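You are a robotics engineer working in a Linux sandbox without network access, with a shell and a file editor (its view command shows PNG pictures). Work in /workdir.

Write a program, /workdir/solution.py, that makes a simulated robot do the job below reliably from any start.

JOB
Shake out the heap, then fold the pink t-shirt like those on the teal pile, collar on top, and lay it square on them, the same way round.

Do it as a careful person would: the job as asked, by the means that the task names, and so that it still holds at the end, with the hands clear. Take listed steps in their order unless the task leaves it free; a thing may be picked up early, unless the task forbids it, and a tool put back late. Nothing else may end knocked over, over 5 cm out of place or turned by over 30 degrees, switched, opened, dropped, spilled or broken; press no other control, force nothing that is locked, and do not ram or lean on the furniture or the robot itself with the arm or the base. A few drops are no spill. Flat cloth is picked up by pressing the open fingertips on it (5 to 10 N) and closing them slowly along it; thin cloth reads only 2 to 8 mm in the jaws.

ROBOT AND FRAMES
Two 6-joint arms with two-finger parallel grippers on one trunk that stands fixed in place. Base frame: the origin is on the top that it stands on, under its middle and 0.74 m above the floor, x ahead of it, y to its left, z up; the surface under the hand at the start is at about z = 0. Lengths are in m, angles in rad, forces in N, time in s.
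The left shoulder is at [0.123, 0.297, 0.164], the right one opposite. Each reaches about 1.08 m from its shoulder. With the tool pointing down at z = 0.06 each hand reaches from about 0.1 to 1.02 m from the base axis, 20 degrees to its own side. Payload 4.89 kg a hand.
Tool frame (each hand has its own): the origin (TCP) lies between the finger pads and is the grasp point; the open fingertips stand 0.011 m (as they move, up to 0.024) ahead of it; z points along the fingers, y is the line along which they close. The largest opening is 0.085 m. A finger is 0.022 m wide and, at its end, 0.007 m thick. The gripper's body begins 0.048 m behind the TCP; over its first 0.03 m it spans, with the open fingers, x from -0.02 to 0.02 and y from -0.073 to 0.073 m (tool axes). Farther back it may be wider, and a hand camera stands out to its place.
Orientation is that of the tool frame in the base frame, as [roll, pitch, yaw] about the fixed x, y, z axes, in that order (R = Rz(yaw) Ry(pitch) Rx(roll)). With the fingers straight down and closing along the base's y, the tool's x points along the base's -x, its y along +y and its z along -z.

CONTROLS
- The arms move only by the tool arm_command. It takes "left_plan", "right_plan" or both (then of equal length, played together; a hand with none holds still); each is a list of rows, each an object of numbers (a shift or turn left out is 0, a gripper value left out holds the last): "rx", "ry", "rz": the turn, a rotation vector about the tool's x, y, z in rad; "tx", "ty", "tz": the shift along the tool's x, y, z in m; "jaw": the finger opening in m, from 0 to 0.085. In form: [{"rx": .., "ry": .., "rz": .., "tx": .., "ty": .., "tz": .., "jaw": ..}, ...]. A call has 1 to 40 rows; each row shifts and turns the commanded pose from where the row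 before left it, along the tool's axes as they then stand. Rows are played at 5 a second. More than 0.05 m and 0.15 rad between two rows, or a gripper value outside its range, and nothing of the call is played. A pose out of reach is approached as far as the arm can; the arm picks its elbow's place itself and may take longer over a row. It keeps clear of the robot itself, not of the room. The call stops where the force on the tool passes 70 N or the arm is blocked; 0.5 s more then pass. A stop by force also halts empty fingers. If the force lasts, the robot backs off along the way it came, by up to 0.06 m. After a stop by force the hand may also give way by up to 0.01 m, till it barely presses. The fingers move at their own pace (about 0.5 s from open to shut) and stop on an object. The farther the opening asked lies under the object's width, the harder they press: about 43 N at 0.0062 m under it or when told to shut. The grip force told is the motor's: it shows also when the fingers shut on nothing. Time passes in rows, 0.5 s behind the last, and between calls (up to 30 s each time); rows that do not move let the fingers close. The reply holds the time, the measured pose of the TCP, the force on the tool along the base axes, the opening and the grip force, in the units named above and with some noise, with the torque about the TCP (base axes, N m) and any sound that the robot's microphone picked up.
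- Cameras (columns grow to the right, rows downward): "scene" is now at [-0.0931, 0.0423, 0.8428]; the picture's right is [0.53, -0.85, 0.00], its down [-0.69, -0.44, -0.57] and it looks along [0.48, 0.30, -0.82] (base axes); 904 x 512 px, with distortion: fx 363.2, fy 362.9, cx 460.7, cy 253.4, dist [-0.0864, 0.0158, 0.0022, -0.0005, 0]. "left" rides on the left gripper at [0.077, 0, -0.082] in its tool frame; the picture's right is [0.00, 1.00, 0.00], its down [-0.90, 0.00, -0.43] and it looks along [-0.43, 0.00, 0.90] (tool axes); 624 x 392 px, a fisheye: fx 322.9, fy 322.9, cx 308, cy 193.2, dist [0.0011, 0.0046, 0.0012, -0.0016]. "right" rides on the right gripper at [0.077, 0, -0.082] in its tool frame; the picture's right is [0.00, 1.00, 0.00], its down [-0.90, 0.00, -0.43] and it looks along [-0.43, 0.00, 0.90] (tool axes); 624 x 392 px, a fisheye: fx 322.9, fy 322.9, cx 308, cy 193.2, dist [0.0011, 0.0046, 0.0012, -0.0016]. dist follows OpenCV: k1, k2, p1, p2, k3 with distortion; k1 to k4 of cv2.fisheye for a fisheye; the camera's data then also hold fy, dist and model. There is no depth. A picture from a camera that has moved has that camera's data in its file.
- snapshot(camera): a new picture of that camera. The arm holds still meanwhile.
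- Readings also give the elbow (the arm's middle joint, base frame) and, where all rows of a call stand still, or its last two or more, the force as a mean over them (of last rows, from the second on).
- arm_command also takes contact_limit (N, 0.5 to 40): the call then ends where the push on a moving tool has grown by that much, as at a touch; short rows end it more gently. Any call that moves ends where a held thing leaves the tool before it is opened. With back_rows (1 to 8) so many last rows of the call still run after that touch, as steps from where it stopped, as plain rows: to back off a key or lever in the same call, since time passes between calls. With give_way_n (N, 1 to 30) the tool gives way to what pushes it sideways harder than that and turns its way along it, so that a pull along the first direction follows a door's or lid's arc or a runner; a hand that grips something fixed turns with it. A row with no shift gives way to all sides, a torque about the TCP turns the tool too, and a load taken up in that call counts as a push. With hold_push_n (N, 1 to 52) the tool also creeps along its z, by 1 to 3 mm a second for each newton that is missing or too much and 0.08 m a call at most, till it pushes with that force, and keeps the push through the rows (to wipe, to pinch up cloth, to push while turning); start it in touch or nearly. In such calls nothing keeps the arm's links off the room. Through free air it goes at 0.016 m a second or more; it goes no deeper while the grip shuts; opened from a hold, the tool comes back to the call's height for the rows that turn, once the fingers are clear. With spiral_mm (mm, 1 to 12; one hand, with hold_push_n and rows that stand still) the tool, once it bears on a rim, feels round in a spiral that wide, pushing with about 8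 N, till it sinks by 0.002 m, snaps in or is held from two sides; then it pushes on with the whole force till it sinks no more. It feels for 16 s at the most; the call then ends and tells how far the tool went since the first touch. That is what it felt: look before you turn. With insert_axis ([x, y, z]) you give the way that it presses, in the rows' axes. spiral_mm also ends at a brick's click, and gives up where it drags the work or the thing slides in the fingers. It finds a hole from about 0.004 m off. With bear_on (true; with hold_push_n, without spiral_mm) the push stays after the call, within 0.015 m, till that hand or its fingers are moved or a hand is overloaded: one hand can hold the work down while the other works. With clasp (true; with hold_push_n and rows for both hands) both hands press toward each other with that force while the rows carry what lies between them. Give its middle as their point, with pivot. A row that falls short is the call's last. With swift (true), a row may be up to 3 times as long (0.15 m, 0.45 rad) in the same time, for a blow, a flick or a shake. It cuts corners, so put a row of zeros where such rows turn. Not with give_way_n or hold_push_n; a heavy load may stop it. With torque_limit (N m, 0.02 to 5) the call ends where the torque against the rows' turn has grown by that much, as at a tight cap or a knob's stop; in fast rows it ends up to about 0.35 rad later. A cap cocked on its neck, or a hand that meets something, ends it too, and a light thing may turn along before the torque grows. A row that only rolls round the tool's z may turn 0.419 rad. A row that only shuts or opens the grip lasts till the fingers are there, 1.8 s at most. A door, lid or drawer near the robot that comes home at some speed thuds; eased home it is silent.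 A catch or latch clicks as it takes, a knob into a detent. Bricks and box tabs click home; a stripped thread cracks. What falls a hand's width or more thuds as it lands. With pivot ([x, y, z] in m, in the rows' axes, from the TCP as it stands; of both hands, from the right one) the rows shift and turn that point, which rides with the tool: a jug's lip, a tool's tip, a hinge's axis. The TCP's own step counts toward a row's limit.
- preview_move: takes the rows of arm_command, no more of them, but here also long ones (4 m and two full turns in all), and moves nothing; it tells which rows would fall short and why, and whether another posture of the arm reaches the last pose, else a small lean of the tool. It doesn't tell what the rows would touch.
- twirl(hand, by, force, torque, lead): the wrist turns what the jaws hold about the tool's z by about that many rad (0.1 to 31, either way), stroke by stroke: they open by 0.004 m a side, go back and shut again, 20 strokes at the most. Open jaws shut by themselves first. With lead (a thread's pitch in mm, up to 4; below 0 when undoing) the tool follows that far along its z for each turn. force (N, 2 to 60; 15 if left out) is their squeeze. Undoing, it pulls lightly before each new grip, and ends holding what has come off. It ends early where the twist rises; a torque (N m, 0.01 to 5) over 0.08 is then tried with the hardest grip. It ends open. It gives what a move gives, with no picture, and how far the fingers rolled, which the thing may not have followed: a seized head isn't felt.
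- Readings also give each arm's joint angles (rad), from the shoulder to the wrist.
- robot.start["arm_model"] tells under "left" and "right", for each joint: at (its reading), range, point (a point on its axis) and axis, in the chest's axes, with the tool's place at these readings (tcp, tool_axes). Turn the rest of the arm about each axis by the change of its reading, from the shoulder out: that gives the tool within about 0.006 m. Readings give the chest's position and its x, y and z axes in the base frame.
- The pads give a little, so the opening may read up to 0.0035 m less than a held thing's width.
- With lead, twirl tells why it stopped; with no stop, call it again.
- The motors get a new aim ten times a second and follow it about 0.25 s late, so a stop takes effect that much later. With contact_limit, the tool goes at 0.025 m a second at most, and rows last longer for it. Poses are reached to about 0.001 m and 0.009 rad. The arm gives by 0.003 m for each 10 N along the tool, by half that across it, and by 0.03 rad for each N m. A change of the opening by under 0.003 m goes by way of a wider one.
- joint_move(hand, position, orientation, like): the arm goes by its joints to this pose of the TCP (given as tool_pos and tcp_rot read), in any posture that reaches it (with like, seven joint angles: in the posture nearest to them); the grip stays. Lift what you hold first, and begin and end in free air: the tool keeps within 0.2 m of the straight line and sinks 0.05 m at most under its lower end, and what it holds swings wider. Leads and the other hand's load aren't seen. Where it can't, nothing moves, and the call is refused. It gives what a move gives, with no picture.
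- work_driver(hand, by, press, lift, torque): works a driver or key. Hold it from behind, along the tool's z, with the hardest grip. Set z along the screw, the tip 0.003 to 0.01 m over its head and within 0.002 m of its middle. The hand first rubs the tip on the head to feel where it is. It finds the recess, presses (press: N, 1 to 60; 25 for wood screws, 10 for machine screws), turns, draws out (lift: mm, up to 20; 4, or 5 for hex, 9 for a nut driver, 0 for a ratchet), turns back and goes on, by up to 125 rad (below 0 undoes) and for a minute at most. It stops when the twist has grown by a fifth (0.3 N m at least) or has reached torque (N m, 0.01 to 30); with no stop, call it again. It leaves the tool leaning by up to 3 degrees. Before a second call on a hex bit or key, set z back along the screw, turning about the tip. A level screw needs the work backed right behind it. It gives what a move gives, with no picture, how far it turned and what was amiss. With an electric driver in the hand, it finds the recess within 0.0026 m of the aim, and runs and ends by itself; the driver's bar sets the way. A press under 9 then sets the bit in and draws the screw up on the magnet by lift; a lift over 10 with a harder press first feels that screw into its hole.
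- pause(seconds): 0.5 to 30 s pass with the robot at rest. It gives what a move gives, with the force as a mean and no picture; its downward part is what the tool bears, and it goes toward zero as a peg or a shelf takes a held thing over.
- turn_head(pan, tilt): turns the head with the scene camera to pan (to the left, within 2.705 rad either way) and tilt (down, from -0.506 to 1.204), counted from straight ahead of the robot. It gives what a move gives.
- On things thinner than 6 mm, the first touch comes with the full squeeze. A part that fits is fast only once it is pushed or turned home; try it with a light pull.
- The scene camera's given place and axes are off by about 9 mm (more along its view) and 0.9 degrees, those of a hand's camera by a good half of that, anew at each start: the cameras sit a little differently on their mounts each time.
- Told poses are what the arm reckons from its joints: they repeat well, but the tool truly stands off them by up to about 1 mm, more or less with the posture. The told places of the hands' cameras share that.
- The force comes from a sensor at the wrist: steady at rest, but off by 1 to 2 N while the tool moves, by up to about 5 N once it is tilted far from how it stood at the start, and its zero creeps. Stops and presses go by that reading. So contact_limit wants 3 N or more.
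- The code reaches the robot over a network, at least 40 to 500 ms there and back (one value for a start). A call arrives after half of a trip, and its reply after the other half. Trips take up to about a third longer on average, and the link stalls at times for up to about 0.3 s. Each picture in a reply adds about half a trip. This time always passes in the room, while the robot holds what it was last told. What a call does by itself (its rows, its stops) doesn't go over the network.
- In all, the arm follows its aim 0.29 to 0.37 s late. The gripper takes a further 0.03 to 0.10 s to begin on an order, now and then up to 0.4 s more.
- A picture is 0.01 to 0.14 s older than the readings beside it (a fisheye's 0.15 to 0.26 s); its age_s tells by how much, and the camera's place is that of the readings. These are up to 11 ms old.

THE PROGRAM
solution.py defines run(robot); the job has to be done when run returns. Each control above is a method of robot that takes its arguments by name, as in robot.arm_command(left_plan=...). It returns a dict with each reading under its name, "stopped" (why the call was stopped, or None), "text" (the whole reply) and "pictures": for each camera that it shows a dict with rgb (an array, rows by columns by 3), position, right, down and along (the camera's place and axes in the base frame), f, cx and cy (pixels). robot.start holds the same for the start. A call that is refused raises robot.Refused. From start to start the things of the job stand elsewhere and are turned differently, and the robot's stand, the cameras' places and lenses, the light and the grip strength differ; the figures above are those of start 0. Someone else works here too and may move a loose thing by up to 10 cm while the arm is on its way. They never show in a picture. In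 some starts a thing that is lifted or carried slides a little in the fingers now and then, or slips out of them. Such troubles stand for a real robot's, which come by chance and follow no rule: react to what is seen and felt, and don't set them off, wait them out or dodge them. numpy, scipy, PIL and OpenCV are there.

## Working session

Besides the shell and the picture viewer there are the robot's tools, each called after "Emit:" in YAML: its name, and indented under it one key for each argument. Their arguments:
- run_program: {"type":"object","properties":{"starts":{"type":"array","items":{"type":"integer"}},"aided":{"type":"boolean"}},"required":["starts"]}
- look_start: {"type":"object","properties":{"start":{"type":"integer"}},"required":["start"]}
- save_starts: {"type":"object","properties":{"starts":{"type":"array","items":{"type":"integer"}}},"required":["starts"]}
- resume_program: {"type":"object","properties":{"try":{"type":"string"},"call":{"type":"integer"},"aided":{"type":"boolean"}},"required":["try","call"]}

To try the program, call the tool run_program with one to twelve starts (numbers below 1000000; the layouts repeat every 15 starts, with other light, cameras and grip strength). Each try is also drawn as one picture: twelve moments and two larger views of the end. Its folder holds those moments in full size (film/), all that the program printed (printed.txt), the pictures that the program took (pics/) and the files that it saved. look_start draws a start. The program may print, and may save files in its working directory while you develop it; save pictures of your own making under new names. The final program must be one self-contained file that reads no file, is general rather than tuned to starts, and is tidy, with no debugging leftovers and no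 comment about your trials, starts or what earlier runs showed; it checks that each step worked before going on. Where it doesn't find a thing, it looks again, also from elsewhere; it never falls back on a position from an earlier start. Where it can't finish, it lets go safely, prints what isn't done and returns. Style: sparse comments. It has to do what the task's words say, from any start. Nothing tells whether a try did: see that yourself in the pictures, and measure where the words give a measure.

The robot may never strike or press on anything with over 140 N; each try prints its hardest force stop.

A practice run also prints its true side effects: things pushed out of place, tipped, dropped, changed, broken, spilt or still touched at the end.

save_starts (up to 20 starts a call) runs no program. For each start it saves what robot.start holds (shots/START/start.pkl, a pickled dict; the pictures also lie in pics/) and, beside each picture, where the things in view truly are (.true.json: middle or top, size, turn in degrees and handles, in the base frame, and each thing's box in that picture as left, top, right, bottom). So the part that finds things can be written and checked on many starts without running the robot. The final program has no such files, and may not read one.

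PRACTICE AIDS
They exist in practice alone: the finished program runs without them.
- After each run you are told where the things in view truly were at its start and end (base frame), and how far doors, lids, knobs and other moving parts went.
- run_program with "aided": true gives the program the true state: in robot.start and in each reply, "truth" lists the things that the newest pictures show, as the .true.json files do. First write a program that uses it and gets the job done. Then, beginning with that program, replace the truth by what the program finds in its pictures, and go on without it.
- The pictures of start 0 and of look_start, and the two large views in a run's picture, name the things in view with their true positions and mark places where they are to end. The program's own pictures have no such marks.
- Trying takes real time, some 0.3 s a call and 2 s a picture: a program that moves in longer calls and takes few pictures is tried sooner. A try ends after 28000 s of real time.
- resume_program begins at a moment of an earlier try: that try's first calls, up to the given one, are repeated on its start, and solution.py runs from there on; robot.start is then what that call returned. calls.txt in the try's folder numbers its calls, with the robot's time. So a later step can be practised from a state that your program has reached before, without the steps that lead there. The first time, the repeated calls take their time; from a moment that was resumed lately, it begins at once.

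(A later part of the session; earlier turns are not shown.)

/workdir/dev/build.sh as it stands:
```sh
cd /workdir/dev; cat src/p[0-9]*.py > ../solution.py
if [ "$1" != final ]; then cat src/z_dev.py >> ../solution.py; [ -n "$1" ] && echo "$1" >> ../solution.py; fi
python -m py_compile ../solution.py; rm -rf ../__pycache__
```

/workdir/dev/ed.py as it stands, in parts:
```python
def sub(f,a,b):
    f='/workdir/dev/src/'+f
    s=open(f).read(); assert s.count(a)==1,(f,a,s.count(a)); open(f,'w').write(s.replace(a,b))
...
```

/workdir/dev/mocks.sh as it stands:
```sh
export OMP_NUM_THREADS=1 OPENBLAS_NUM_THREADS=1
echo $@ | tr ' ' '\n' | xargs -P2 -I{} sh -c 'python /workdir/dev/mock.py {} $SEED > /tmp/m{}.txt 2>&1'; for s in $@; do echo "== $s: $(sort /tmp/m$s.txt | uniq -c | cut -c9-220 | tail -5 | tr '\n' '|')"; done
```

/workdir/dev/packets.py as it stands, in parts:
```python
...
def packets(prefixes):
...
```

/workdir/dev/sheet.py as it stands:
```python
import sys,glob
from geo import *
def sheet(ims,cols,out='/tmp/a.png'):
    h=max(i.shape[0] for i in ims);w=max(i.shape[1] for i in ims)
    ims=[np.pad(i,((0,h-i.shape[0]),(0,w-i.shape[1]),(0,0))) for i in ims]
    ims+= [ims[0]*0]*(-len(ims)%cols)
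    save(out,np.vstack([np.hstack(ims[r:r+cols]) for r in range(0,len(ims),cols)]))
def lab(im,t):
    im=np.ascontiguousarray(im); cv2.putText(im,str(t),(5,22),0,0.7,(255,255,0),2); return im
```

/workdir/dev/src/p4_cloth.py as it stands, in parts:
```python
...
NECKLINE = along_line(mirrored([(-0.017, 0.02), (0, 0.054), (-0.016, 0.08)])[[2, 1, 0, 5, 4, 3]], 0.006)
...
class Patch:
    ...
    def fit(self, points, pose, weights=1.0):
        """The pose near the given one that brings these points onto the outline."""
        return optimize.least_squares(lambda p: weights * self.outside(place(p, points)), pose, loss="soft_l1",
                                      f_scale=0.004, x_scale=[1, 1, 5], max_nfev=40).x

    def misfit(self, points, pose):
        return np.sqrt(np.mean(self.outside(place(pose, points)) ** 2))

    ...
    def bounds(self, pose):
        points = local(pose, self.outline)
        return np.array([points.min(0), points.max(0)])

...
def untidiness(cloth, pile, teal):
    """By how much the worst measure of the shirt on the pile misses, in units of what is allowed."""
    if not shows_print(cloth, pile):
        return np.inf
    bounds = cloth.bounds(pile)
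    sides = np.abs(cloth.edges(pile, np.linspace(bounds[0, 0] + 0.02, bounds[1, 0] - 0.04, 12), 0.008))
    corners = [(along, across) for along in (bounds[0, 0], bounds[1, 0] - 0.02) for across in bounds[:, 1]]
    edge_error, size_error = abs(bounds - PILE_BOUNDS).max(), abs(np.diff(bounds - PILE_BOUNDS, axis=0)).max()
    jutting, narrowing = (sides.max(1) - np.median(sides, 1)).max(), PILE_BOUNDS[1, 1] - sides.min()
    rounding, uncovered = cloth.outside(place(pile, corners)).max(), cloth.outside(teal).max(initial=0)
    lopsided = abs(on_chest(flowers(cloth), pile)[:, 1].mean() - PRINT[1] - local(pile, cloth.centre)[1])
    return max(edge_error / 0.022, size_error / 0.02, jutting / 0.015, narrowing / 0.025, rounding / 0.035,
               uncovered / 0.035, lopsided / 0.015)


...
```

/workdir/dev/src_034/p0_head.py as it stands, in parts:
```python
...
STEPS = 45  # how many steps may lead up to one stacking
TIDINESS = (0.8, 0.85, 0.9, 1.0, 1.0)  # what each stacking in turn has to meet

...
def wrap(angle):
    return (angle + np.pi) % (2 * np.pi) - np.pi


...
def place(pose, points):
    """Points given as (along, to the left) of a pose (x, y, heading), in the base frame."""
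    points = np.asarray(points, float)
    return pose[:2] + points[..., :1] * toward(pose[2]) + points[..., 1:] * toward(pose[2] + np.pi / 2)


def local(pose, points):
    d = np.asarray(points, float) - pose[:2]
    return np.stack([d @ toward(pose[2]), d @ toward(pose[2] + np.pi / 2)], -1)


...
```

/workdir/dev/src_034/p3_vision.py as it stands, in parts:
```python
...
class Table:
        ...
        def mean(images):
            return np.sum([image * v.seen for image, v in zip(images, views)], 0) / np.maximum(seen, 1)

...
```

View /tmp/b.png

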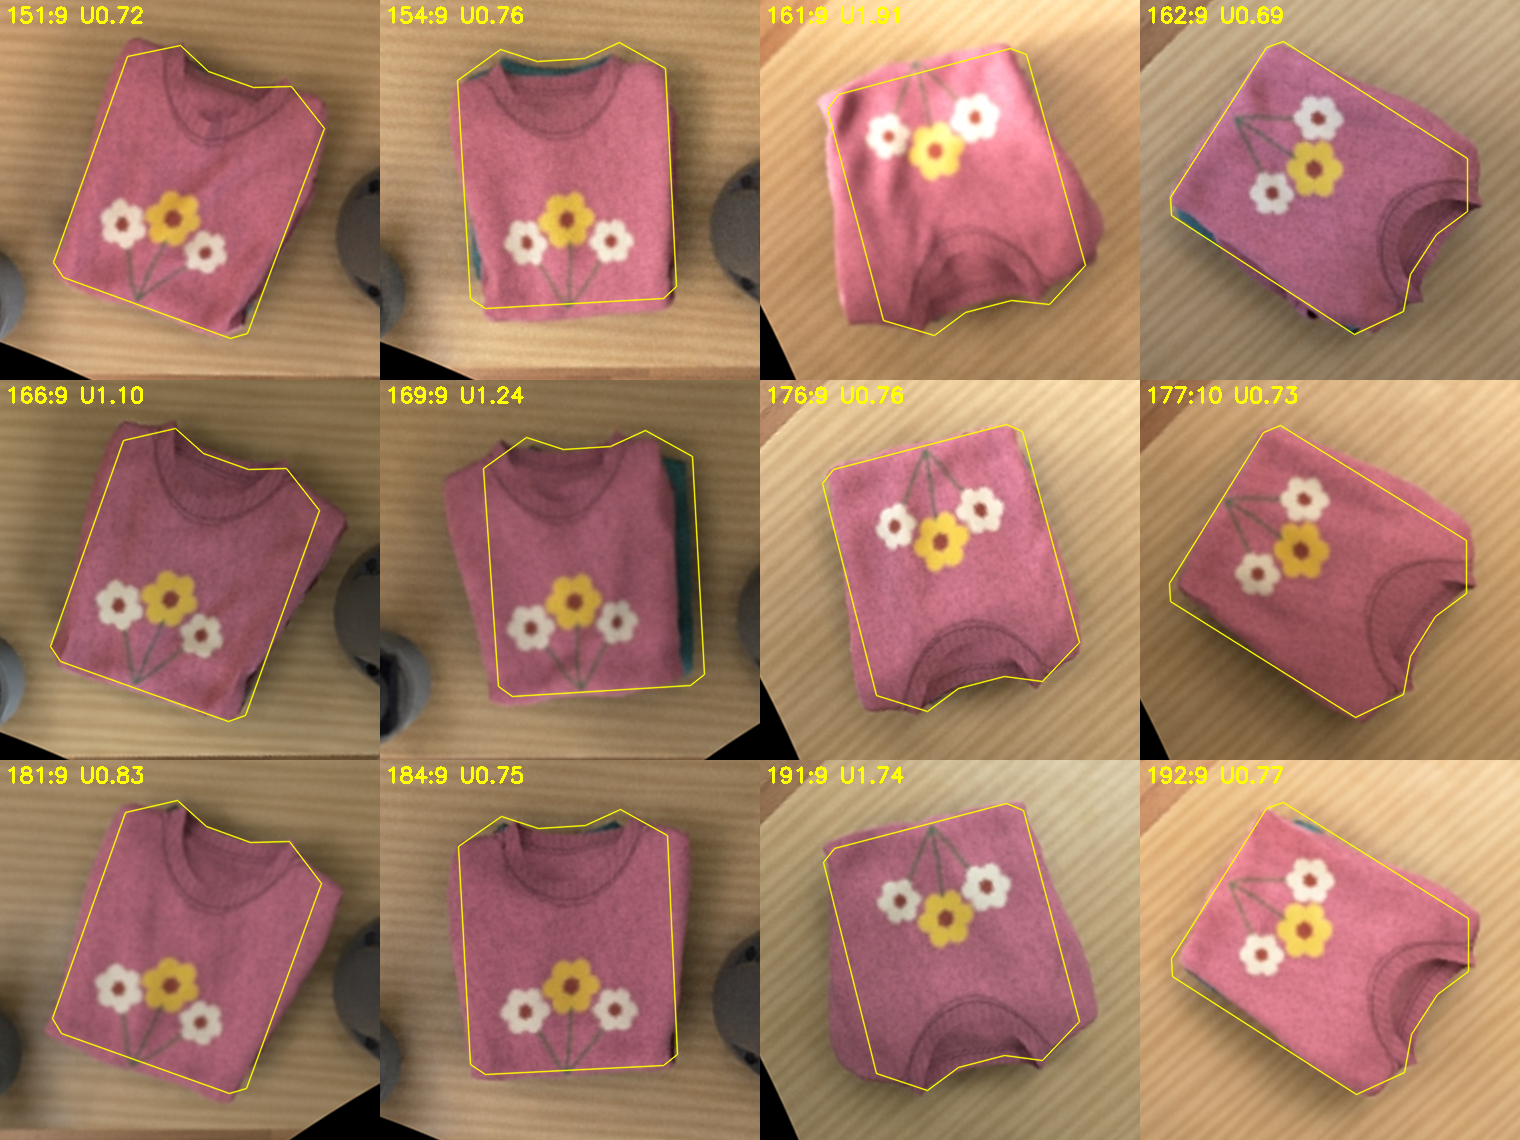

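```bash
cd /workdir/dev; cat > /tmp/e.py <<'EOF'
from ed import *
sub(C,"""    return max(edge_error / 0.022, size_error / 0.02, jutting / 0.015, narrowing / 0.025, rounding / 0.035,
               uncovered / 0.035, lopsided / 0.015)
""","""    collar = cloth.fit(NECKLINE, np.r_[place(pile, [bounds[1, 0], bounds[:, 1].mean()]), pile[2]])
    return max(edge_error / 0.022, size_error / 0.02, jutting / 0.015, narrowing / 0.025, rounding / 0.035,
               uncovered / 0.035, lopsided / 0.015, cloth.misfit(NECKLINE, collar) / 0.006)
""")
sub('p0_head.py',"TIDINESS = (0.8, 0.85, 0.9, 1.0, 1.0)","TIDINESS = (0.8, 0.85, 0.9, 0.95, 1.0, 1.0, 1.0)")
EOF
python - < /tmp/e.py; cat > /tmp/n.py <<'EOF'
import sys; sys.path.insert(0,'/workdir/dev')
from packets import *
for name,P,c,cam in packets(['031','033','034']):
    b=c.bounds(P)
    collar = c.fit(NECKLINE, np.r_[place(P, [b[1, 0], b[:, 1].mean()]), P[2]])
    print(name, 'U %.2f neck %.2f  off %s'%(untidiness(c,P,np.zeros((0,2))), c.misfit(NECKLINE,collar)/0.006, (local(P,collar[:2])*1000).round()), 'ang %.0f'%np.degrees(wrap(collar[2]-P[2])))
EOF
python /tmp/n.py; grep -n "TUCK\|PACES\|VARIANTS" mock.py src/z_dev.py | head
```

```text
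031/200:171 U 0.61 neck 0.59  off [-7.  3.] ang 0
031/202:154 U 0.82 neck 0.69  off [13. -5.] ang 2
031/204:160 U 0.83 neck 0.41  off [ -0. -13.] ang 1
031/206:156 U 0.93 neck 0.45  off [ 2. -9.] ang -2
031/206:353 U 1.07 neck 0.69  off [ -8. -10.] ang -2
031/206:513 U 0.90 neck 0.37  off [ 0. 14.] ang -0
031/206:527 U 1.07 neck 0.62  off [-10.   8.] ang -5
031/206:685 U 0.74 neck 0.42  off [ 4. -8.] ang -2
031/207:253 U 1.06 neck 0.54  off [2. 6.] ang 2
031/207:423 U 0.88 neck 0.31  off [  9. -12.] ang 1
031/208:156 U 1.06 neck 0.48  off [ 1. -9.] ang -4
031/208:279 U 1.13 neck 0.33  off [ 6. 19.] ang 5
031/208:294 U 0.93 neck 0.61  off [-1.  6.] ang 1
031/209:155 U 0.69 neck 0.38  off [10. 14.] ang 2
031/210:157 U 0.57 neck 0.47  off [ 2. -1.] ang 3
031/211:159 U 1.20 neck 0.60  off [  7. -28.] ang -3
031/211:444 U 1.23 neck 0.46  off [-5.  9.] ang 4
031/211:611 U 0.94 neck 0.36  off [ 3. 12.] ang 2
031/211:765 U 0.98 neck 0.58  off [ 3. 16.] ang -2
031/212:153 U 0.84 neck 0.46  off [-12.   0.] ang -2
031/213:159 U 1.04 neck 0.58  off [-4. -0.] ang -2
031/213:331 U 0.93 neck 0.50  off [10. 10.] ang 1
031/213:495 U 0.69 neck 0.39  off [ 1. -1.] ang -2
031/214:171 U 0.98 neck 0.56  off [-4. 11.] ang 4
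031/214:347 U 0.84 neck 0.57  off [-5.  8.] ang -1
033/151:161 U 1.36 neck 0.38  off [-6.  9.] ang -0
033/154:165 U 0.93 neck 0.93  off [-6.  8.] ang 3
033/161:161 U 1.04 neck 0.35  off [11.  7.] ang -3
033/162:156 U 0.59 neck 0.43  off [ 6. -9.] ang -3
033/166:158 U 1.12 neck 0.77  off [13.  7.] ang 0
033/169:167 U 0.83 neck 0.46  off [0. 1.] ang 3
033/176:153 U 1.73 neck 0.36  off [ -1. -21.] ang -7
033/177:158 U 1.63 neck 0.25  off [ 6. 10.] ang 3
033/181:159 U 1.05 neck 0.49  off [0. 3.] ang 2
033/184:164 U 1.45 neck 0.39  off [11. -8.] ang -2
033/191:154 U 1.03 neck 0.48  off [ 5. -1.] ang -3
033/192:156 U 0.79 neck 0.54  off [ 5. -4.] ang -1
034/151:163 U 0.72 neck 0.50  off [-2.  1.] ang 2
034/154:156 U 0.68 neck 0.41  off [-8.  8.] ang 2
034/161:163 U 1.94 neck 0.46  off [  1. -14.] ang -0
034/162:172 U 0.94 neck 0.80  off [ 5. 13.] ang -0
034/166:153 U 1.13 neck 0.45  off [6. 6.] ang 1
034/169:158 U 1.12 neck 0.47  off [ 3. 17.] ang 2
034/176:154 U 0.79 neck 0.27  off [  3. -13.] ang -1
034/177:183 U 0.82 neck 0.49  off [ 9. 11.] ang 1
034/181:160 U 0.83 neck 0.54  off [-0. -2.] ang 1
034/184:159 U 0.78 neck 0.38  off [  4. -19.] ang -0
034/191:156 U 1.75 neck 0.54  off [15. -6.] ang -3
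034/192:164 U 0.78 neck 0.43  off [5. 9.] ang 1
src/z_dev.py:218:VARIANTS, FLIP_FIRST = {}, False
src/z_dev.py:230:        if VARIANTS:
src/z_dev.py:232:            globals().update(VARIANTS.get(n, {}))
src/z_dev.py:233:            _log("layout", n, str(VARIANTS.get(n)), os.getcwd())
```

```bash
cd /workdir/dev; sh build.sh final; FACE=0 STEPS=12 sh mocks.sh 0 1 2 3 4 5 6 7 8 9 10 11 12 13 14; sh build.sh final; awk 'length>120' ../solution.py; wc ../solution.py; python -m pyflakes ../solution.py 2>&1 | head
```

```text
== 0: 0 cpu 23 lifts 0|The shirt lies folded on the pile.|
== 1: 1 cpu 24 lifts 0|The shirt lies folded on the pile.|
== 2: 2 cpu 26 lifts 0|The shirt lies folded on the pile.|
== 3: 3 cpu 26 lifts 0|The shirt lies folded on the pile.|
== 4: 4 cpu 32 lifts 0|The shirt lies folded on the pile.|
== 5: 5 cpu 28 lifts 0|The shirt lies folded on the pile.|
== 6: 6 cpu 25 lifts 0|The shirt lies folded on the pile.|
== 7: 7 cpu 22 lifts 0|The shirt lies folded on the pile.|
== 8: 8 cpu 26 lifts 0|The shirt lies folded on the pile.|
== 9: 9 cpu 21 lifts 0|The shirt lies folded on the pile.|
== 10: 10 cpu 26 lifts 0|The shirt lies folded on the pile.|
== 11: 11 cpu 23 lifts 0|The shirt lies folded on the pile.|
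== 12: 12 cpu 23 lifts 0|The shirt lies folded on the pile.|
== 13: 13 cpu 21 lifts 0|The shirt lies folded on the pile.|
== 14: 14 cpu 26 lifts 0|The shirt lies folded on the pile.|
 1511  9182 78256 ../solution.py
python3.13: No module named pyflakes
```

Emit:
run_program:
  starts: [300,301,303,304,305,307,308,309,311,312,313,314]

```text
start 300: the program ran to its end; ended at 933 s after 473 calls; force stops 0; side effects: none; picture: runs/035_start300/film.png
truly, at the start (base frame, m): pink t-shirt middle [0.362, 0.413, 0.032], its own corners (two of the hem, then the upper outer ends) [[0.281, 0.382, 0.002], [0.353, 0.416, 0.002], [0.429, 0.326, 0.001], [0.291, 0.474, 0.001]], the middle of its top edge [0.455, 0.404, 0.002], 20% lying open; stick pin leaflet middle [0.574, 0.815, 0.353], turned -90.0 degrees
truly, at the end (base frame, m): pink t-shirt middle [0.126, -0.166, 0.057], its own corners (two of the hem, then the upper outer ends) [[0.226, -0.155, 0.046], [0.204, -0.242, 0.052], [0.194, -0.199, 0.057], [0.167, -0.178, 0.059]], the middle of its top edge [0.237, -0.169, 0.045], 28% lying open; folded teal t-shirt middle [0.128, -0.175, 0.031], turned -100.0 degrees; folded teal t-shirt middle [0.138, -0.178, 0.01], turned -102.0 degrees
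Trying again: the cloth slipped out of the fingers
Trying again: a move ended early: stopped in row 9 (left hand): the held thing left the tool; the commanded pose is now the measured one
The shirt lies folded on the pile.

start 301: the program ran to its end; ended at 1322 s after 674 calls; force stops 0; side effects: none; picture: runs/035_start301/film.png
truly, at the start (base frame, m): pink t-shirt middle [0.323, 0.31, 0.032], its own corners (two of the hem, then the upper outer ends) [[0.238, 0.319, 0.002], [0.317, 0.316, 0.001], [0.342, 0.201, 0.001], [0.29, 0.397, 0.001]], the middle of its top edge [0.402, 0.258, 0.002], 21% lying open; stick pin leaflet middle [0.574, 0.815, 0.353], turned -90.0 degrees
truly, at the end (base frame, m): pink t-shirt middle [0.097, -0.204, 0.058], its own corners (two of the hem, then the upper outer ends) [[0.17, -0.177, 0.072], [0.146, -0.293, 0.057], [0.155, -0.204, 0.068], [0.137, -0.241, 0.054]], the middle of its top edge [0.199, -0.232, 0.044], 27% lying open; folded teal t-shirt middle [0.104, -0.208, 0.031], turned -110.0 degrees; folded teal t-shirt middle [0.113, -0.205, 0.01], turned -112.0 degrees
The shirt lies folded on the pile.

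start 303: the program ran to its end; ended at 232 s after 132 calls; force stops 0; side effects: none; picture: runs/035_start303/film.png
truly, at the start (base frame, m): pink t-shirt middle [0.377, 0.464, 0.032], its own corners (two of the hem, then the upper outer ends) [[0.291, 0.455, 0.002], [0.37, 0.468, 0.002], [0.418, 0.361, 0.001], [0.326, 0.541, 0.001]], the middle of its top edge [0.465, 0.429, 0.002], 20% lying open; stick pin leaflet middle [0.574, 0.865, 0.353], turned -90.0 degrees; charm display leaflet middle [0.574, 0.865, 0.053], turned -90.0 degrees; folded teal t-shirt middle [0.162, -0.194, 0.031], turned -100.0 degrees; folded teal t-shirt middle [0.172, -0.197, 0.01], turned -103.0 degrees
truly, at the end (base frame, m): pink t-shirt middle [0.151, -0.191, 0.056], its own corners (two of the hem, then the upper outer ends) [[0.25, -0.183, 0.046], [0.219, -0.27, 0.059], [0.195, -0.185, 0.065], [0.186, -0.215, 0.047]], the middle of its top edge [0.257, -0.224, 0.043], 28% lying open; folded teal t-shirt middle [0.162, -0.194, 0.031], turned -100.0 degrees; folded teal t-shirt middle [0.172, -0.197, 0.01], turned -103.0 degrees
The shirt lies folded on the pile.

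start 304: the program ran to its end; ended at 680 s after 352 calls; force stops 0; side effects: none; picture: runs/035_start304/film.png
truly, at the start (base frame, m): pink t-shirt middle [0.382, 0.395, 0.032], its own corners (two of the hem, then the upper outer ends) [[0.298, 0.376, 0.002], [0.374, 0.398, 0.002], [0.435, 0.298, 0.001], [0.322, 0.466, 0.001]], the middle of its top edge [0.473, 0.371, 0.002], 21% lying open; stick pin leaflet middle [0.574, 0.815, 0.353], turned -90.0 degrees; charm display leaflet middle [0.574, 0.815, 0.053], turned -90.0 degrees
truly, at the end (base frame, m): pink t-shirt middle [0.103, -0.206, 0.058], its own corners (two of the hem, then the upper outer ends) [[0.179, -0.196, 0.047], [0.205, -0.269, 0.048], [0.135, -0.158, 0.069], [0.126, -0.226, 0.051]], the middle of its top edge [0.215, -0.205, 0.043], 26% lying open; folded teal t-shirt middle [0.112, -0.207, 0.031], turned -87.0 degrees; folded teal t-shirt middle [0.123, -0.201, 0.01], turned -90.0 degrees
The shirt lies folded on the pile.

start 305: the program ran to its end; ended at 943 s after 435 calls; force stops 0; side effects: none; picture: runs/035_start305/film.png
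truly, at the start (base frame, m): pink t-shirt middle [0.279, 0.415, 0.032], its own corners (two of the hem, then the upper outer ends) [[0.193, 0.41, 0.002], [0.271, 0.42, 0.001], [0.316, 0.311, 0.001], [0.23, 0.495, 0.001]], the middle of its top edge [0.365, 0.378, 0.002], 21% lying open; stick pin leaflet middle [0.474, 0.815, 0.353], turned -90.0 degrees; charm display leaflet middle [0.474, 0.815, 0.053], turned -90.0 degrees
truly, at the end (base frame, m): pink t-shirt middle [-0.03, -0.183, 0.057], its own corners (two of the hem, then the upper outer ends) [[0.054, -0.152, 0.052], [0.053, -0.239, 0.048], [0.031, -0.158, 0.058], [0.011, -0.2, 0.049]], the middle of its top edge [0.08, -0.184, 0.043], 27% lying open; folded teal t-shirt middle [-0.028, -0.183, 0.031], turned -88.0 degrees; folded teal t-shirt middle [-0.018, -0.179, 0.01], turned -91.0 degrees
The shirt lies folded on the pile.

start 307: the program ran to its end; ended at 729 s after 363 calls; force stops 0; side effects: none; picture: runs/035_start307/film.png
truly, at the start (base frame, m): pink t-shirt middle [0.505, -0.511, 0.032], its own corners (two of the hem, then the upper outer ends) [[0.572, -0.456, 0.002], [0.514, -0.51, 0.002], [0.415, -0.447, 0.001], [0.59, -0.548, 0.001]], the middle of its top edge [0.413, -0.529, 0.002], 21% lying open; folded teal t-shirt middle [0.337, -0.007, 0.031], turned 131.0 degrees; folded teal t-shirt middle [0.329, -0.013, 0.01], turned 128.0 degrees
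truly, at the end (base frame, m): pink t-shirt middle [0.343, -0.007, 0.056], its own corners (two of the hem, then the upper outer ends) [[0.301, -0.09, 0.064], [0.228, -0.024, 0.046], [0.329, -0.068, 0.067], [0.289, -0.021, 0.047]], the middle of its top edge [0.258, -0.076, 0.045], 27% lying open; folded teal t-shirt middle [0.337, -0.007, 0.031], turned 131.0 degrees; folded teal t-shirt middle [0.329, -0.013, 0.01], turned 128.0 degrees
The shirt lies folded on the pile.

start 308: the program ran to its end; ended at 532 s after 286 calls; force stops 0; side effects: none; picture: runs/035_start308/film.png
truly, at the start (base frame, m): pink t-shirt middle [0.309, 0.282, 0.032], its own corners (two of the hem, then the upper outer ends) [[0.223, 0.278, 0.002], [0.302, 0.287, 0.001], [0.344, 0.178, 0.001], [0.262, 0.363, 0.001]], the middle of its top edge [0.394, 0.243, 0.002], 21% lying open; stick pin leaflet middle [0.524, 0.765, 0.353], turned -90.0 degrees
truly, at the end (base frame, m): pink t-shirt middle [0.022, -0.186, 0.056], its own corners (two of the hem, then the upper outer ends) [[0.111, -0.16, 0.047], [0.126, -0.264, 0.046], [0.067, -0.154, 0.071], [0.069, -0.225, 0.06]], the middle of its top edge [0.123, -0.173, 0.043], 28% lying open; folded teal t-shirt middle [0.022, -0.189, 0.031], turned -89.0 degrees; folded teal t-shirt middle [0.032, -0.185, 0.01], turned -91.0 degrees
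The shirt lies folded on the pile.

start 309: the program ran to its end; ended at 227 s after 133 calls; force stops 0; side effects: none; picture: runs/035_start309/film.png
truly, at the start (base frame, m): pink t-shirt middle [0.351, 0.427, 0.032], its own corners (two of the hem, then the upper outer ends) [[0.266, 0.442, 0.002], [0.345, 0.433, 0.002], [0.362, 0.317, 0.001], [0.323, 0.516, 0.001]], the middle of its top edge [0.426, 0.37, 0.002], 21% lying open; stick pin leaflet middle [0.524, 0.865, 0.353], turned -90.0 degrees; charm display leaflet middle [0.524, 0.865, 0.053], turned -90.0 degrees
truly, at the end (base frame, m): pink t-shirt middle [0.084, -0.197, 0.057], its own corners (two of the hem, then the upper outer ends) [[0.168, -0.168, 0.053], [0.175, -0.236, 0.05], [0.127, -0.18, 0.072], [0.127, -0.21, 0.047]], the middle of its top edge [0.191, -0.178, 0.043], 27% lying open; folded teal t-shirt middle [0.096, -0.197, 0.031], turned -81.0 degrees; folded teal t-shirt middle [0.108, -0.185, 0.01], turned -83.0 degrees
The shirt lies folded on the pile.

start 311: the program ran to its end; ended at 242 s after 131 calls; force stops 0; side effects: none; picture: runs/035_start311/film.png
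truly, at the start (base frame, m): pink t-shirt middle [0.587, -0.486, 0.032], its own corners (two of the hem, then the upper outer ends) [[0.661, -0.441, 0.002], [0.596, -0.486, 0.002], [0.506, -0.41, 0.001], [0.667, -0.534, 0.001]], the middle of its top edge [0.493, -0.492, 0.002], 21% lying open; folded teal t-shirt middle [0.263, 0.037, 0.031], turned 105.0 degrees; folded teal t-shirt middle [0.259, 0.029, 0.01], turned 102.0 degrees
truly, at the end (base frame, m): pink t-shirt middle [0.273, 0.038, 0.056], its own corners (two of the hem, then the upper outer ends) [[0.191, -0.005, 0.062], [0.169, 0.08, 0.048], [0.235, -0.008, 0.061], [0.215, 0.051, 0.046]], the middle of its top edge [0.167, 0.012, 0.045], 27% lying open; folded teal t-shirt middle [0.263, 0.037, 0.031], turned 105.0 degrees; folded teal t-shirt middle [0.259, 0.029, 0.01], turned 102.0 degrees
The shirt lies folded on the pile.

start 312: the program ran to its end; ended at 318 s after 171 calls; force stops 0; side effects: none; picture: runs/035_start312/film.png
truly, at the start (base frame, m): pink t-shirt middle [0.459, -0.504, 0.032], its own corners (two of the hem, then the upper outer ends) [[0.526, -0.45, 0.002], [0.468, -0.504, 0.002], [0.369, -0.441, 0.001], [0.544, -0.541, 0.001]], the middle of its top edge [0.367, -0.523, 0.002], 20% lying open; folded teal t-shirt middle [0.274, 0.032, 0.031], turned 148.0 degrees; folded teal t-shirt middle [0.275, 0.016, 0.01], turned 145.0 degrees
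truly, at the end (base frame, m): pink t-shirt middle [0.276, 0.042, 0.058], its own corners (two of the hem, then the upper outer ends) [[0.234, -0.045, 0.047], [0.204, 0.006, 0.053], [0.266, -0.001, 0.063], [0.222, 0.043, 0.064]], the middle of its top edge [0.22, -0.052, 0.047], 26% lying open; folded teal t-shirt middle [0.274, 0.032, 0.031], turned 148.0 degrees; folded teal t-shirt middle [0.275, 0.016, 0.01], turned 145.0 degrees
Trying again: the cloth slipped out of the fingers
The shirt lies folded on the pile.

start 313: the program ran to its end; ended at 556 s after 282 calls; force stops 0; side effects: none; picture: runs/035_start313/film.png
truly, at the start (base frame, m): pink t-shirt middle [0.291, 0.413, 0.032], its own corners (two of the hem, then the upper outer ends) [[0.205, 0.41, 0.002], [0.284, 0.418, 0.002], [0.326, 0.309, 0.001], [0.244, 0.494, 0.001]], the middle of its top edge [0.376, 0.374, 0.002], 21% lying open; stick pin leaflet middle [0.574, 0.815, 0.353], turned -90.0 degrees; charm display leaflet middle [0.574, 0.815, 0.053], turned -90.0 degrees
truly, at the end (base frame, m): pink t-shirt middle [0.087, -0.178, 0.056], its own corners (two of the hem, then the upper outer ends) [[0.166, -0.176, 0.068], [0.157, -0.252, 0.047], [0.13, -0.157, 0.064], [0.103, -0.219, 0.059]], the middle of its top edge [0.188, -0.201, 0.044], 26% lying open; folded teal t-shirt middle [0.095, -0.18, 0.031], turned -103.0 degrees; folded teal t-shirt middle [0.105, -0.181, 0.01], turned -106.0 degrees
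The shirt lies folded on the pile.

start 314: the program ran to its end; ended at 317 s after 166 calls; force stops 0; side effects: none; picture: runs/035_start314/film.png
truly, at the start (base frame, m): pink t-shirt middle [0.519, -0.528, 0.032], its own corners (two of the hem, then the upper outer ends) [[0.583, -0.471, 0.002], [0.527, -0.527, 0.002], [0.426, -0.468, 0.001], [0.606, -0.562, 0.001]], the middle of its top edge [0.427, -0.551, 0.002], 21% lying open; folded teal t-shirt middle [0.267, 0.057, 0.031], turned 121.0 degrees; folded teal t-shirt middle [0.259, 0.051, 0.01], turned 119.0 degrees; stick pin leaflet middle [0.666, -0.982, 0.353], turned 135.0 degrees
truly, at the end (base frame, m): pink t-shirt middle [0.273, 0.06, 0.057], its own corners (two of the hem, then the upper outer ends) [[0.209, -0.02, 0.046], [0.173, 0.065, 0.049], [0.231, 0.023, 0.064], [0.226, 0.055, 0.047]], the middle of its top edge [0.177, 0.01, 0.043], 28% lying open; folded teal t-shirt middle [0.267, 0.058, 0.031], turned 120.0 degrees; folded teal t-shirt middle [0.259, 0.051, 0.01], turned 118.0 degrees
Trying again: a move ended early: stopped in row 12 (right hand): the held thing left the tool; the commanded pose is now the measured one
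The shirt lies folded on the pile.
```

```bash
cd /workdir/dev; python fin.py 035
```

```text
300 x [-118.  113.] y [-107.  103.] size [[231. 210.]]
301 x [-115.  110.] y [-106.  103.] size [[225. 209.]]
303 x [-121.  103.] y [-102.   96.] size [[224. 197.]]
304 x [-114.  108.] y [-94.  99.] size [[222. 193.]]
305 x [-104.  121.] y [-105.   98.] size [[225. 204.]]
307 x [-112.  112.] y [-99. 107.] size [[223. 206.]]
308 x [-105.  119.] y [-101.  102.] size [[224. 203.]]
309 x [-122.  105.] y [-100.   99.] size [[227. 199.]]
311 x [-117.  111.] y [-102.   99.] size [[228. 201.]]
312 x [-116.  109.] y [-97.  91.] size [[225. 187.]]
313 x [-119.  111.] y [-101.   97.] size [[230. 197.]]
314 x [-112.  113.] y [-97. 105.] size [[225. 201.]]
```

View /tmp/a.png

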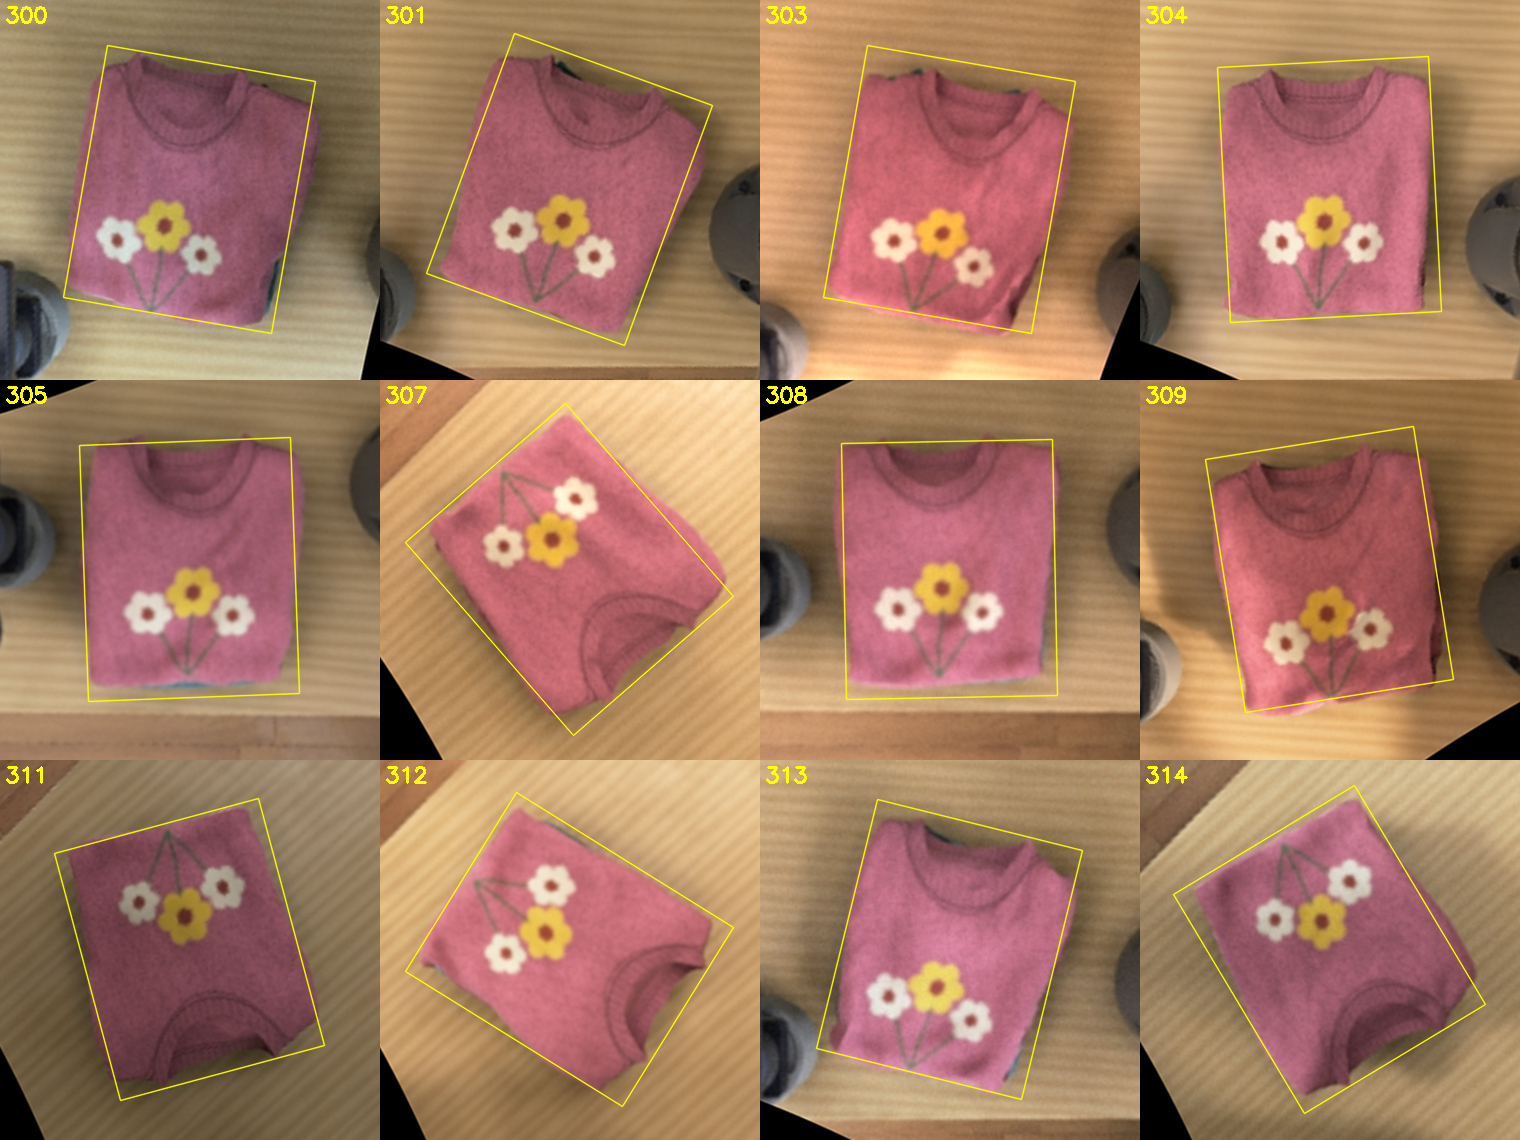

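View /workdir/runs/035_start300/film.png

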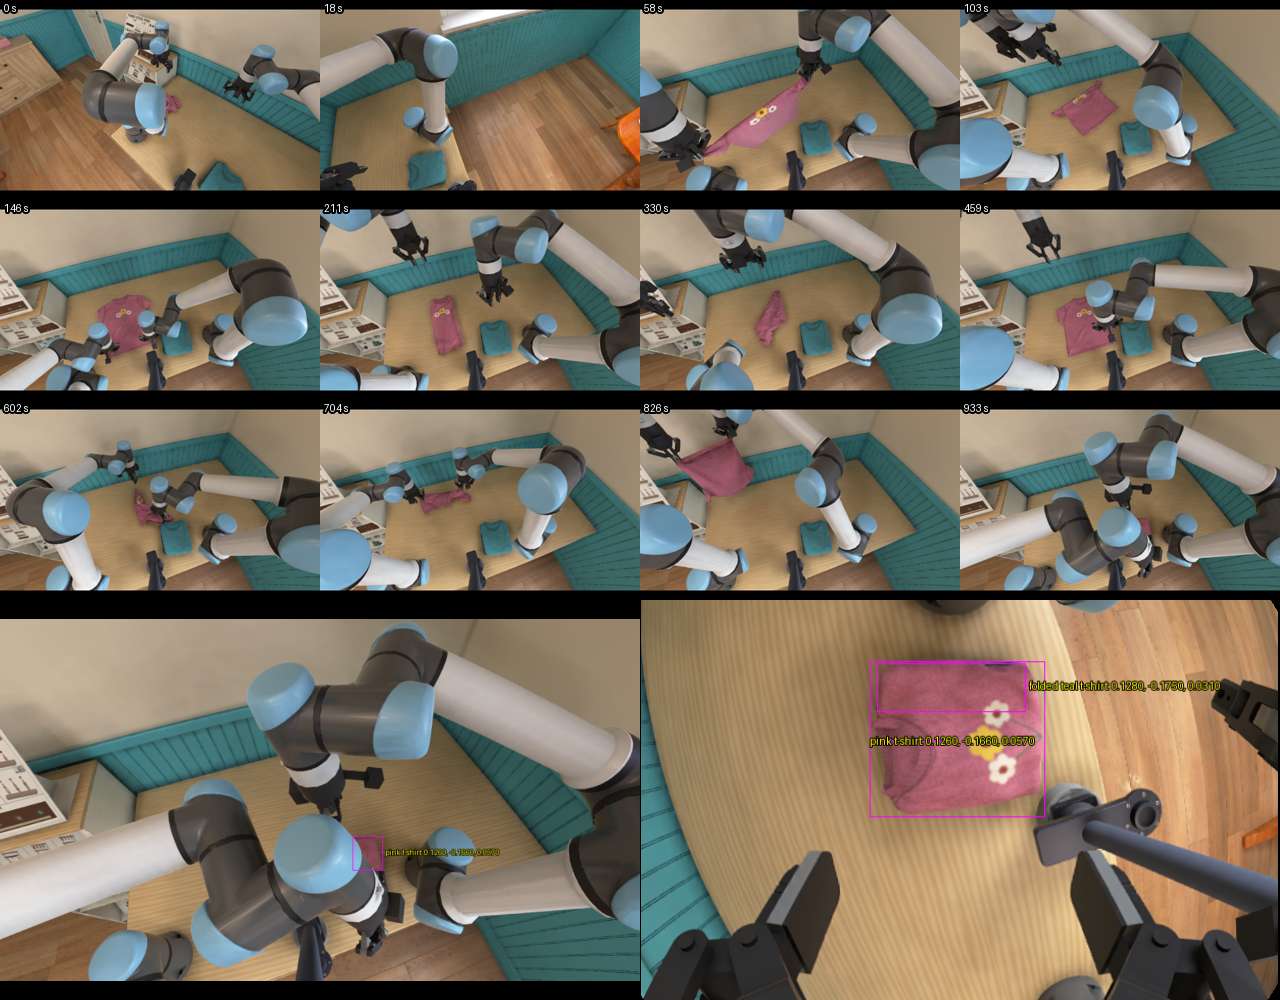

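View /workdir/runs/035_start312/film.png

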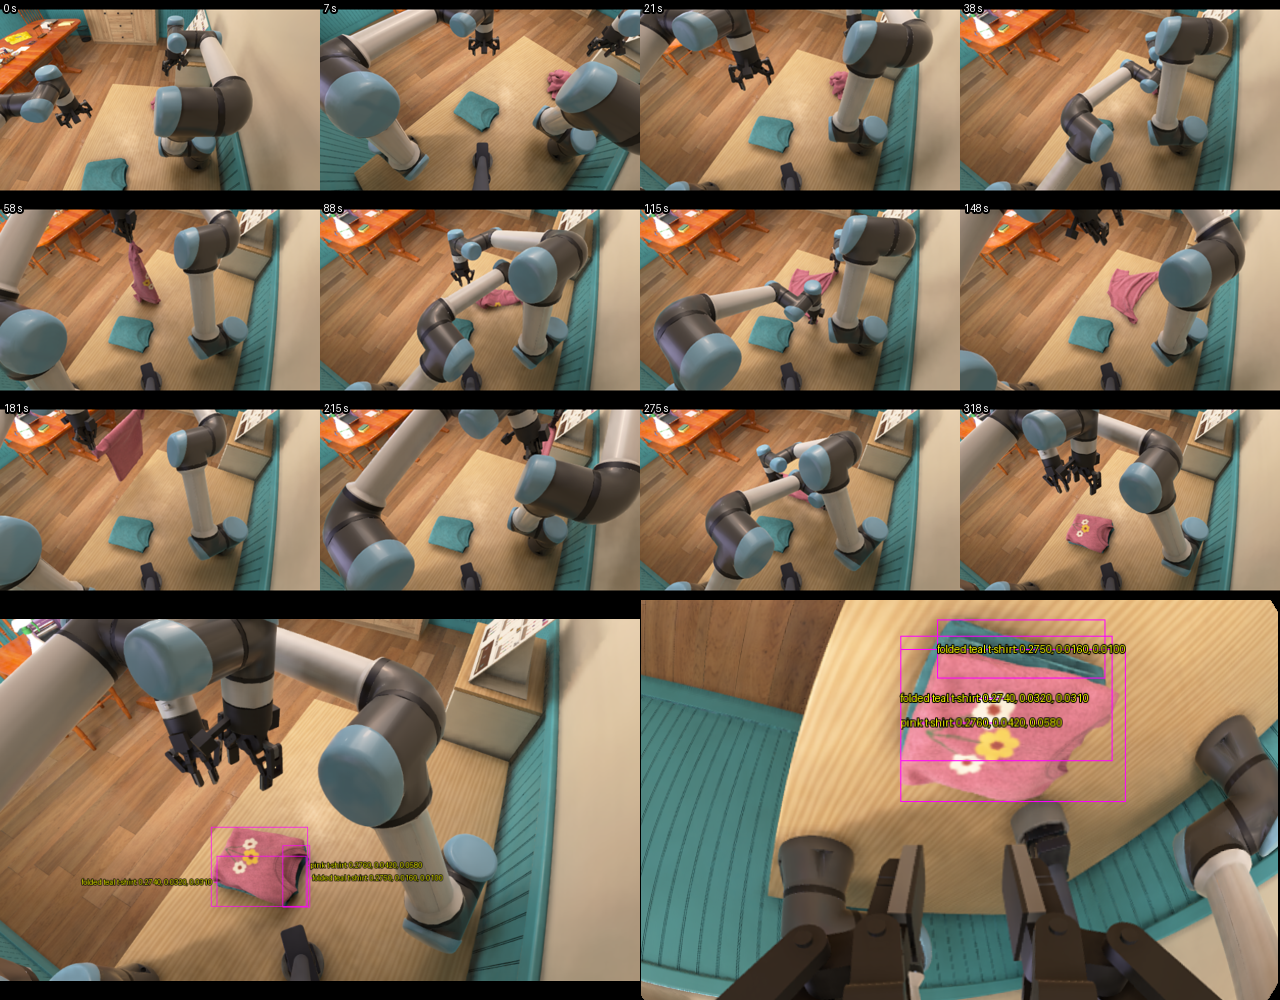

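```bash
cd /workdir/dev; cat > /tmp/n.py <<'EOF'
import sys; sys.path.insert(0,'/workdir/dev')
from packets import *
for name,P,c,cam in packets(['035']):
    print(name, 'U %.2f'%(untidiness(c,P,np.zeros((0,2)))))
EOF
python /tmp/n.py; cat looks.py; head -5 /workdir/runs/035_start312/calls.txt; grep -n -i "left the tool\|thud\|sound" /workdir/runs/035_*/calls.txt | cut -c1-260 | head -20
```

```text
035/300:159 U 0.95
035/300:332 U 1.56
035/300:525 U 0.85
035/301:159 U 0.98
035/301:366 U 1.07
035/301:592 U 1.58
035/301:734 U 0.82
035/303:159 U 0.80
035/304:159 U 0.89
035/304:398 U 0.72
035/305:159 U 1.14
035/305:320 U 1.04
035/305:325 U 0.99
035/305:329 U 1.04
035/305:487 U 0.78
035/307:159 U 1.03
035/307:409 U 0.79
035/308:163 U 0.98
035/308:328 U 0.65
035/309:160 U 0.71
035/311:158 U 0.68
035/312:202 U 0.68
035/313:156 U 1.51
035/313:325 U 0.77
035/314:198 U 0.68
"""All high looks of a run without logs: python looks.py 031_start208 [from [to]]"""
from fin import *
d=f'/workdir/runs/{sys.argv[1]}'; ims=[]
lo,hi=(list(map(int,sys.argv[2:]))+[0,9999][len(sys.argv)-2:])
for f in sorted(glob.glob(d+'/pics/*t.png'),key=lambda f:int(os.path.basename(f).split('_')[0])):
    n=int(os.path.basename(f).split('_')[0]); cam=geo.load(f); cam['position']=np.array(cam['position'])
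    if cam['position'][2]<0.44 or not lo<=n<=hi or n==0: continue
    v=View(cam,[],cam['position'],0.33,0.66/300,z=0.01); ims.append(lab(np.clip(v.rgb,0,255).astype(np.uint8)[::-1,::-1],n))
sheet(ims,6); print(len(ims))
1 2.9 s turn_head
2 3.0 s snapshot
3 4.8 s turn_head
4 4.9 s snapshot
5 6.7 s turn_head
```

```bash
cd /workdir; cp -r dev/src dev/src_035; cp solution.py dev/solution_035.txt; grep -n "#" solution.py; grep -n "open(\|print(\|import \|truth" solution.py | grep -v "hands.open\|def open"; md5sum solution.py
```

```text
18:STEPS = 45  # how many steps may lead up to one stacking
19:TIDINESS = (0.8, 0.85, 0.9, 0.95, 1.0, 1.0, 1.0)  # what each stacking in turn has to meet
73:# ---------------------------------------------------------------- arms
149:# ---------------------------------------------------------------- planning
151:# The camera post as balls (x, y, z, radius).
155:# How firmly each number of a hand's state is held to its aim.
358:# ---------------------------------------------------------------- pictures
465:# ---------------------------------------------------------------- shapes
477:# A shirt's pose lies midway between the collar's two peaks and heads out of the collar.
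666:# ---------------------------------------------------------------- moving
776:# ---------------------------------------------------------------- the job
782:LANDING = np.array([-0.194, 0])  # where the hands set the fold down, in the pile's frame
821:    # -- looking
940:    # -- room to work
997:    # -- routes
1105:    # -- spreading
1327:    # -- folding
1432:    # -- all together
6:import contextlib
7:import itertools
8:from collections import namedtuple
10:import cv2
11:import numpy as np
12:from scipy import linalg, ndimage, optimize
13:from scipy.spatial.transform import Rotation
591:    return min(found, key=lambda f: f[0] - 0.5 * shows_print(cloth, f[1]))[::-1]
629:def shows_print(cloth, pose=None):
637:    if not shows_print(cloth, pile):
1286:        front_up = shows_print(cloth)
1303:        return misfit < allowed and shows_print(cloth, pose) and hem_shortfall(cloth, pose) < 0.015 * allowed
1307:        nearly = misfit < 1.6 and shows_print(cloth, pose) and hem_shortfall(cloth, pose) < 0.02 and self.hem_lifts < 3
1499:                print("Trying again:", trouble)
1509:        print("The shirt lies folded on the pile.")
1511:        print("Not done:", reason)
438c91512c26312ea6cdb1f3c4b9ab10  solution.py
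```

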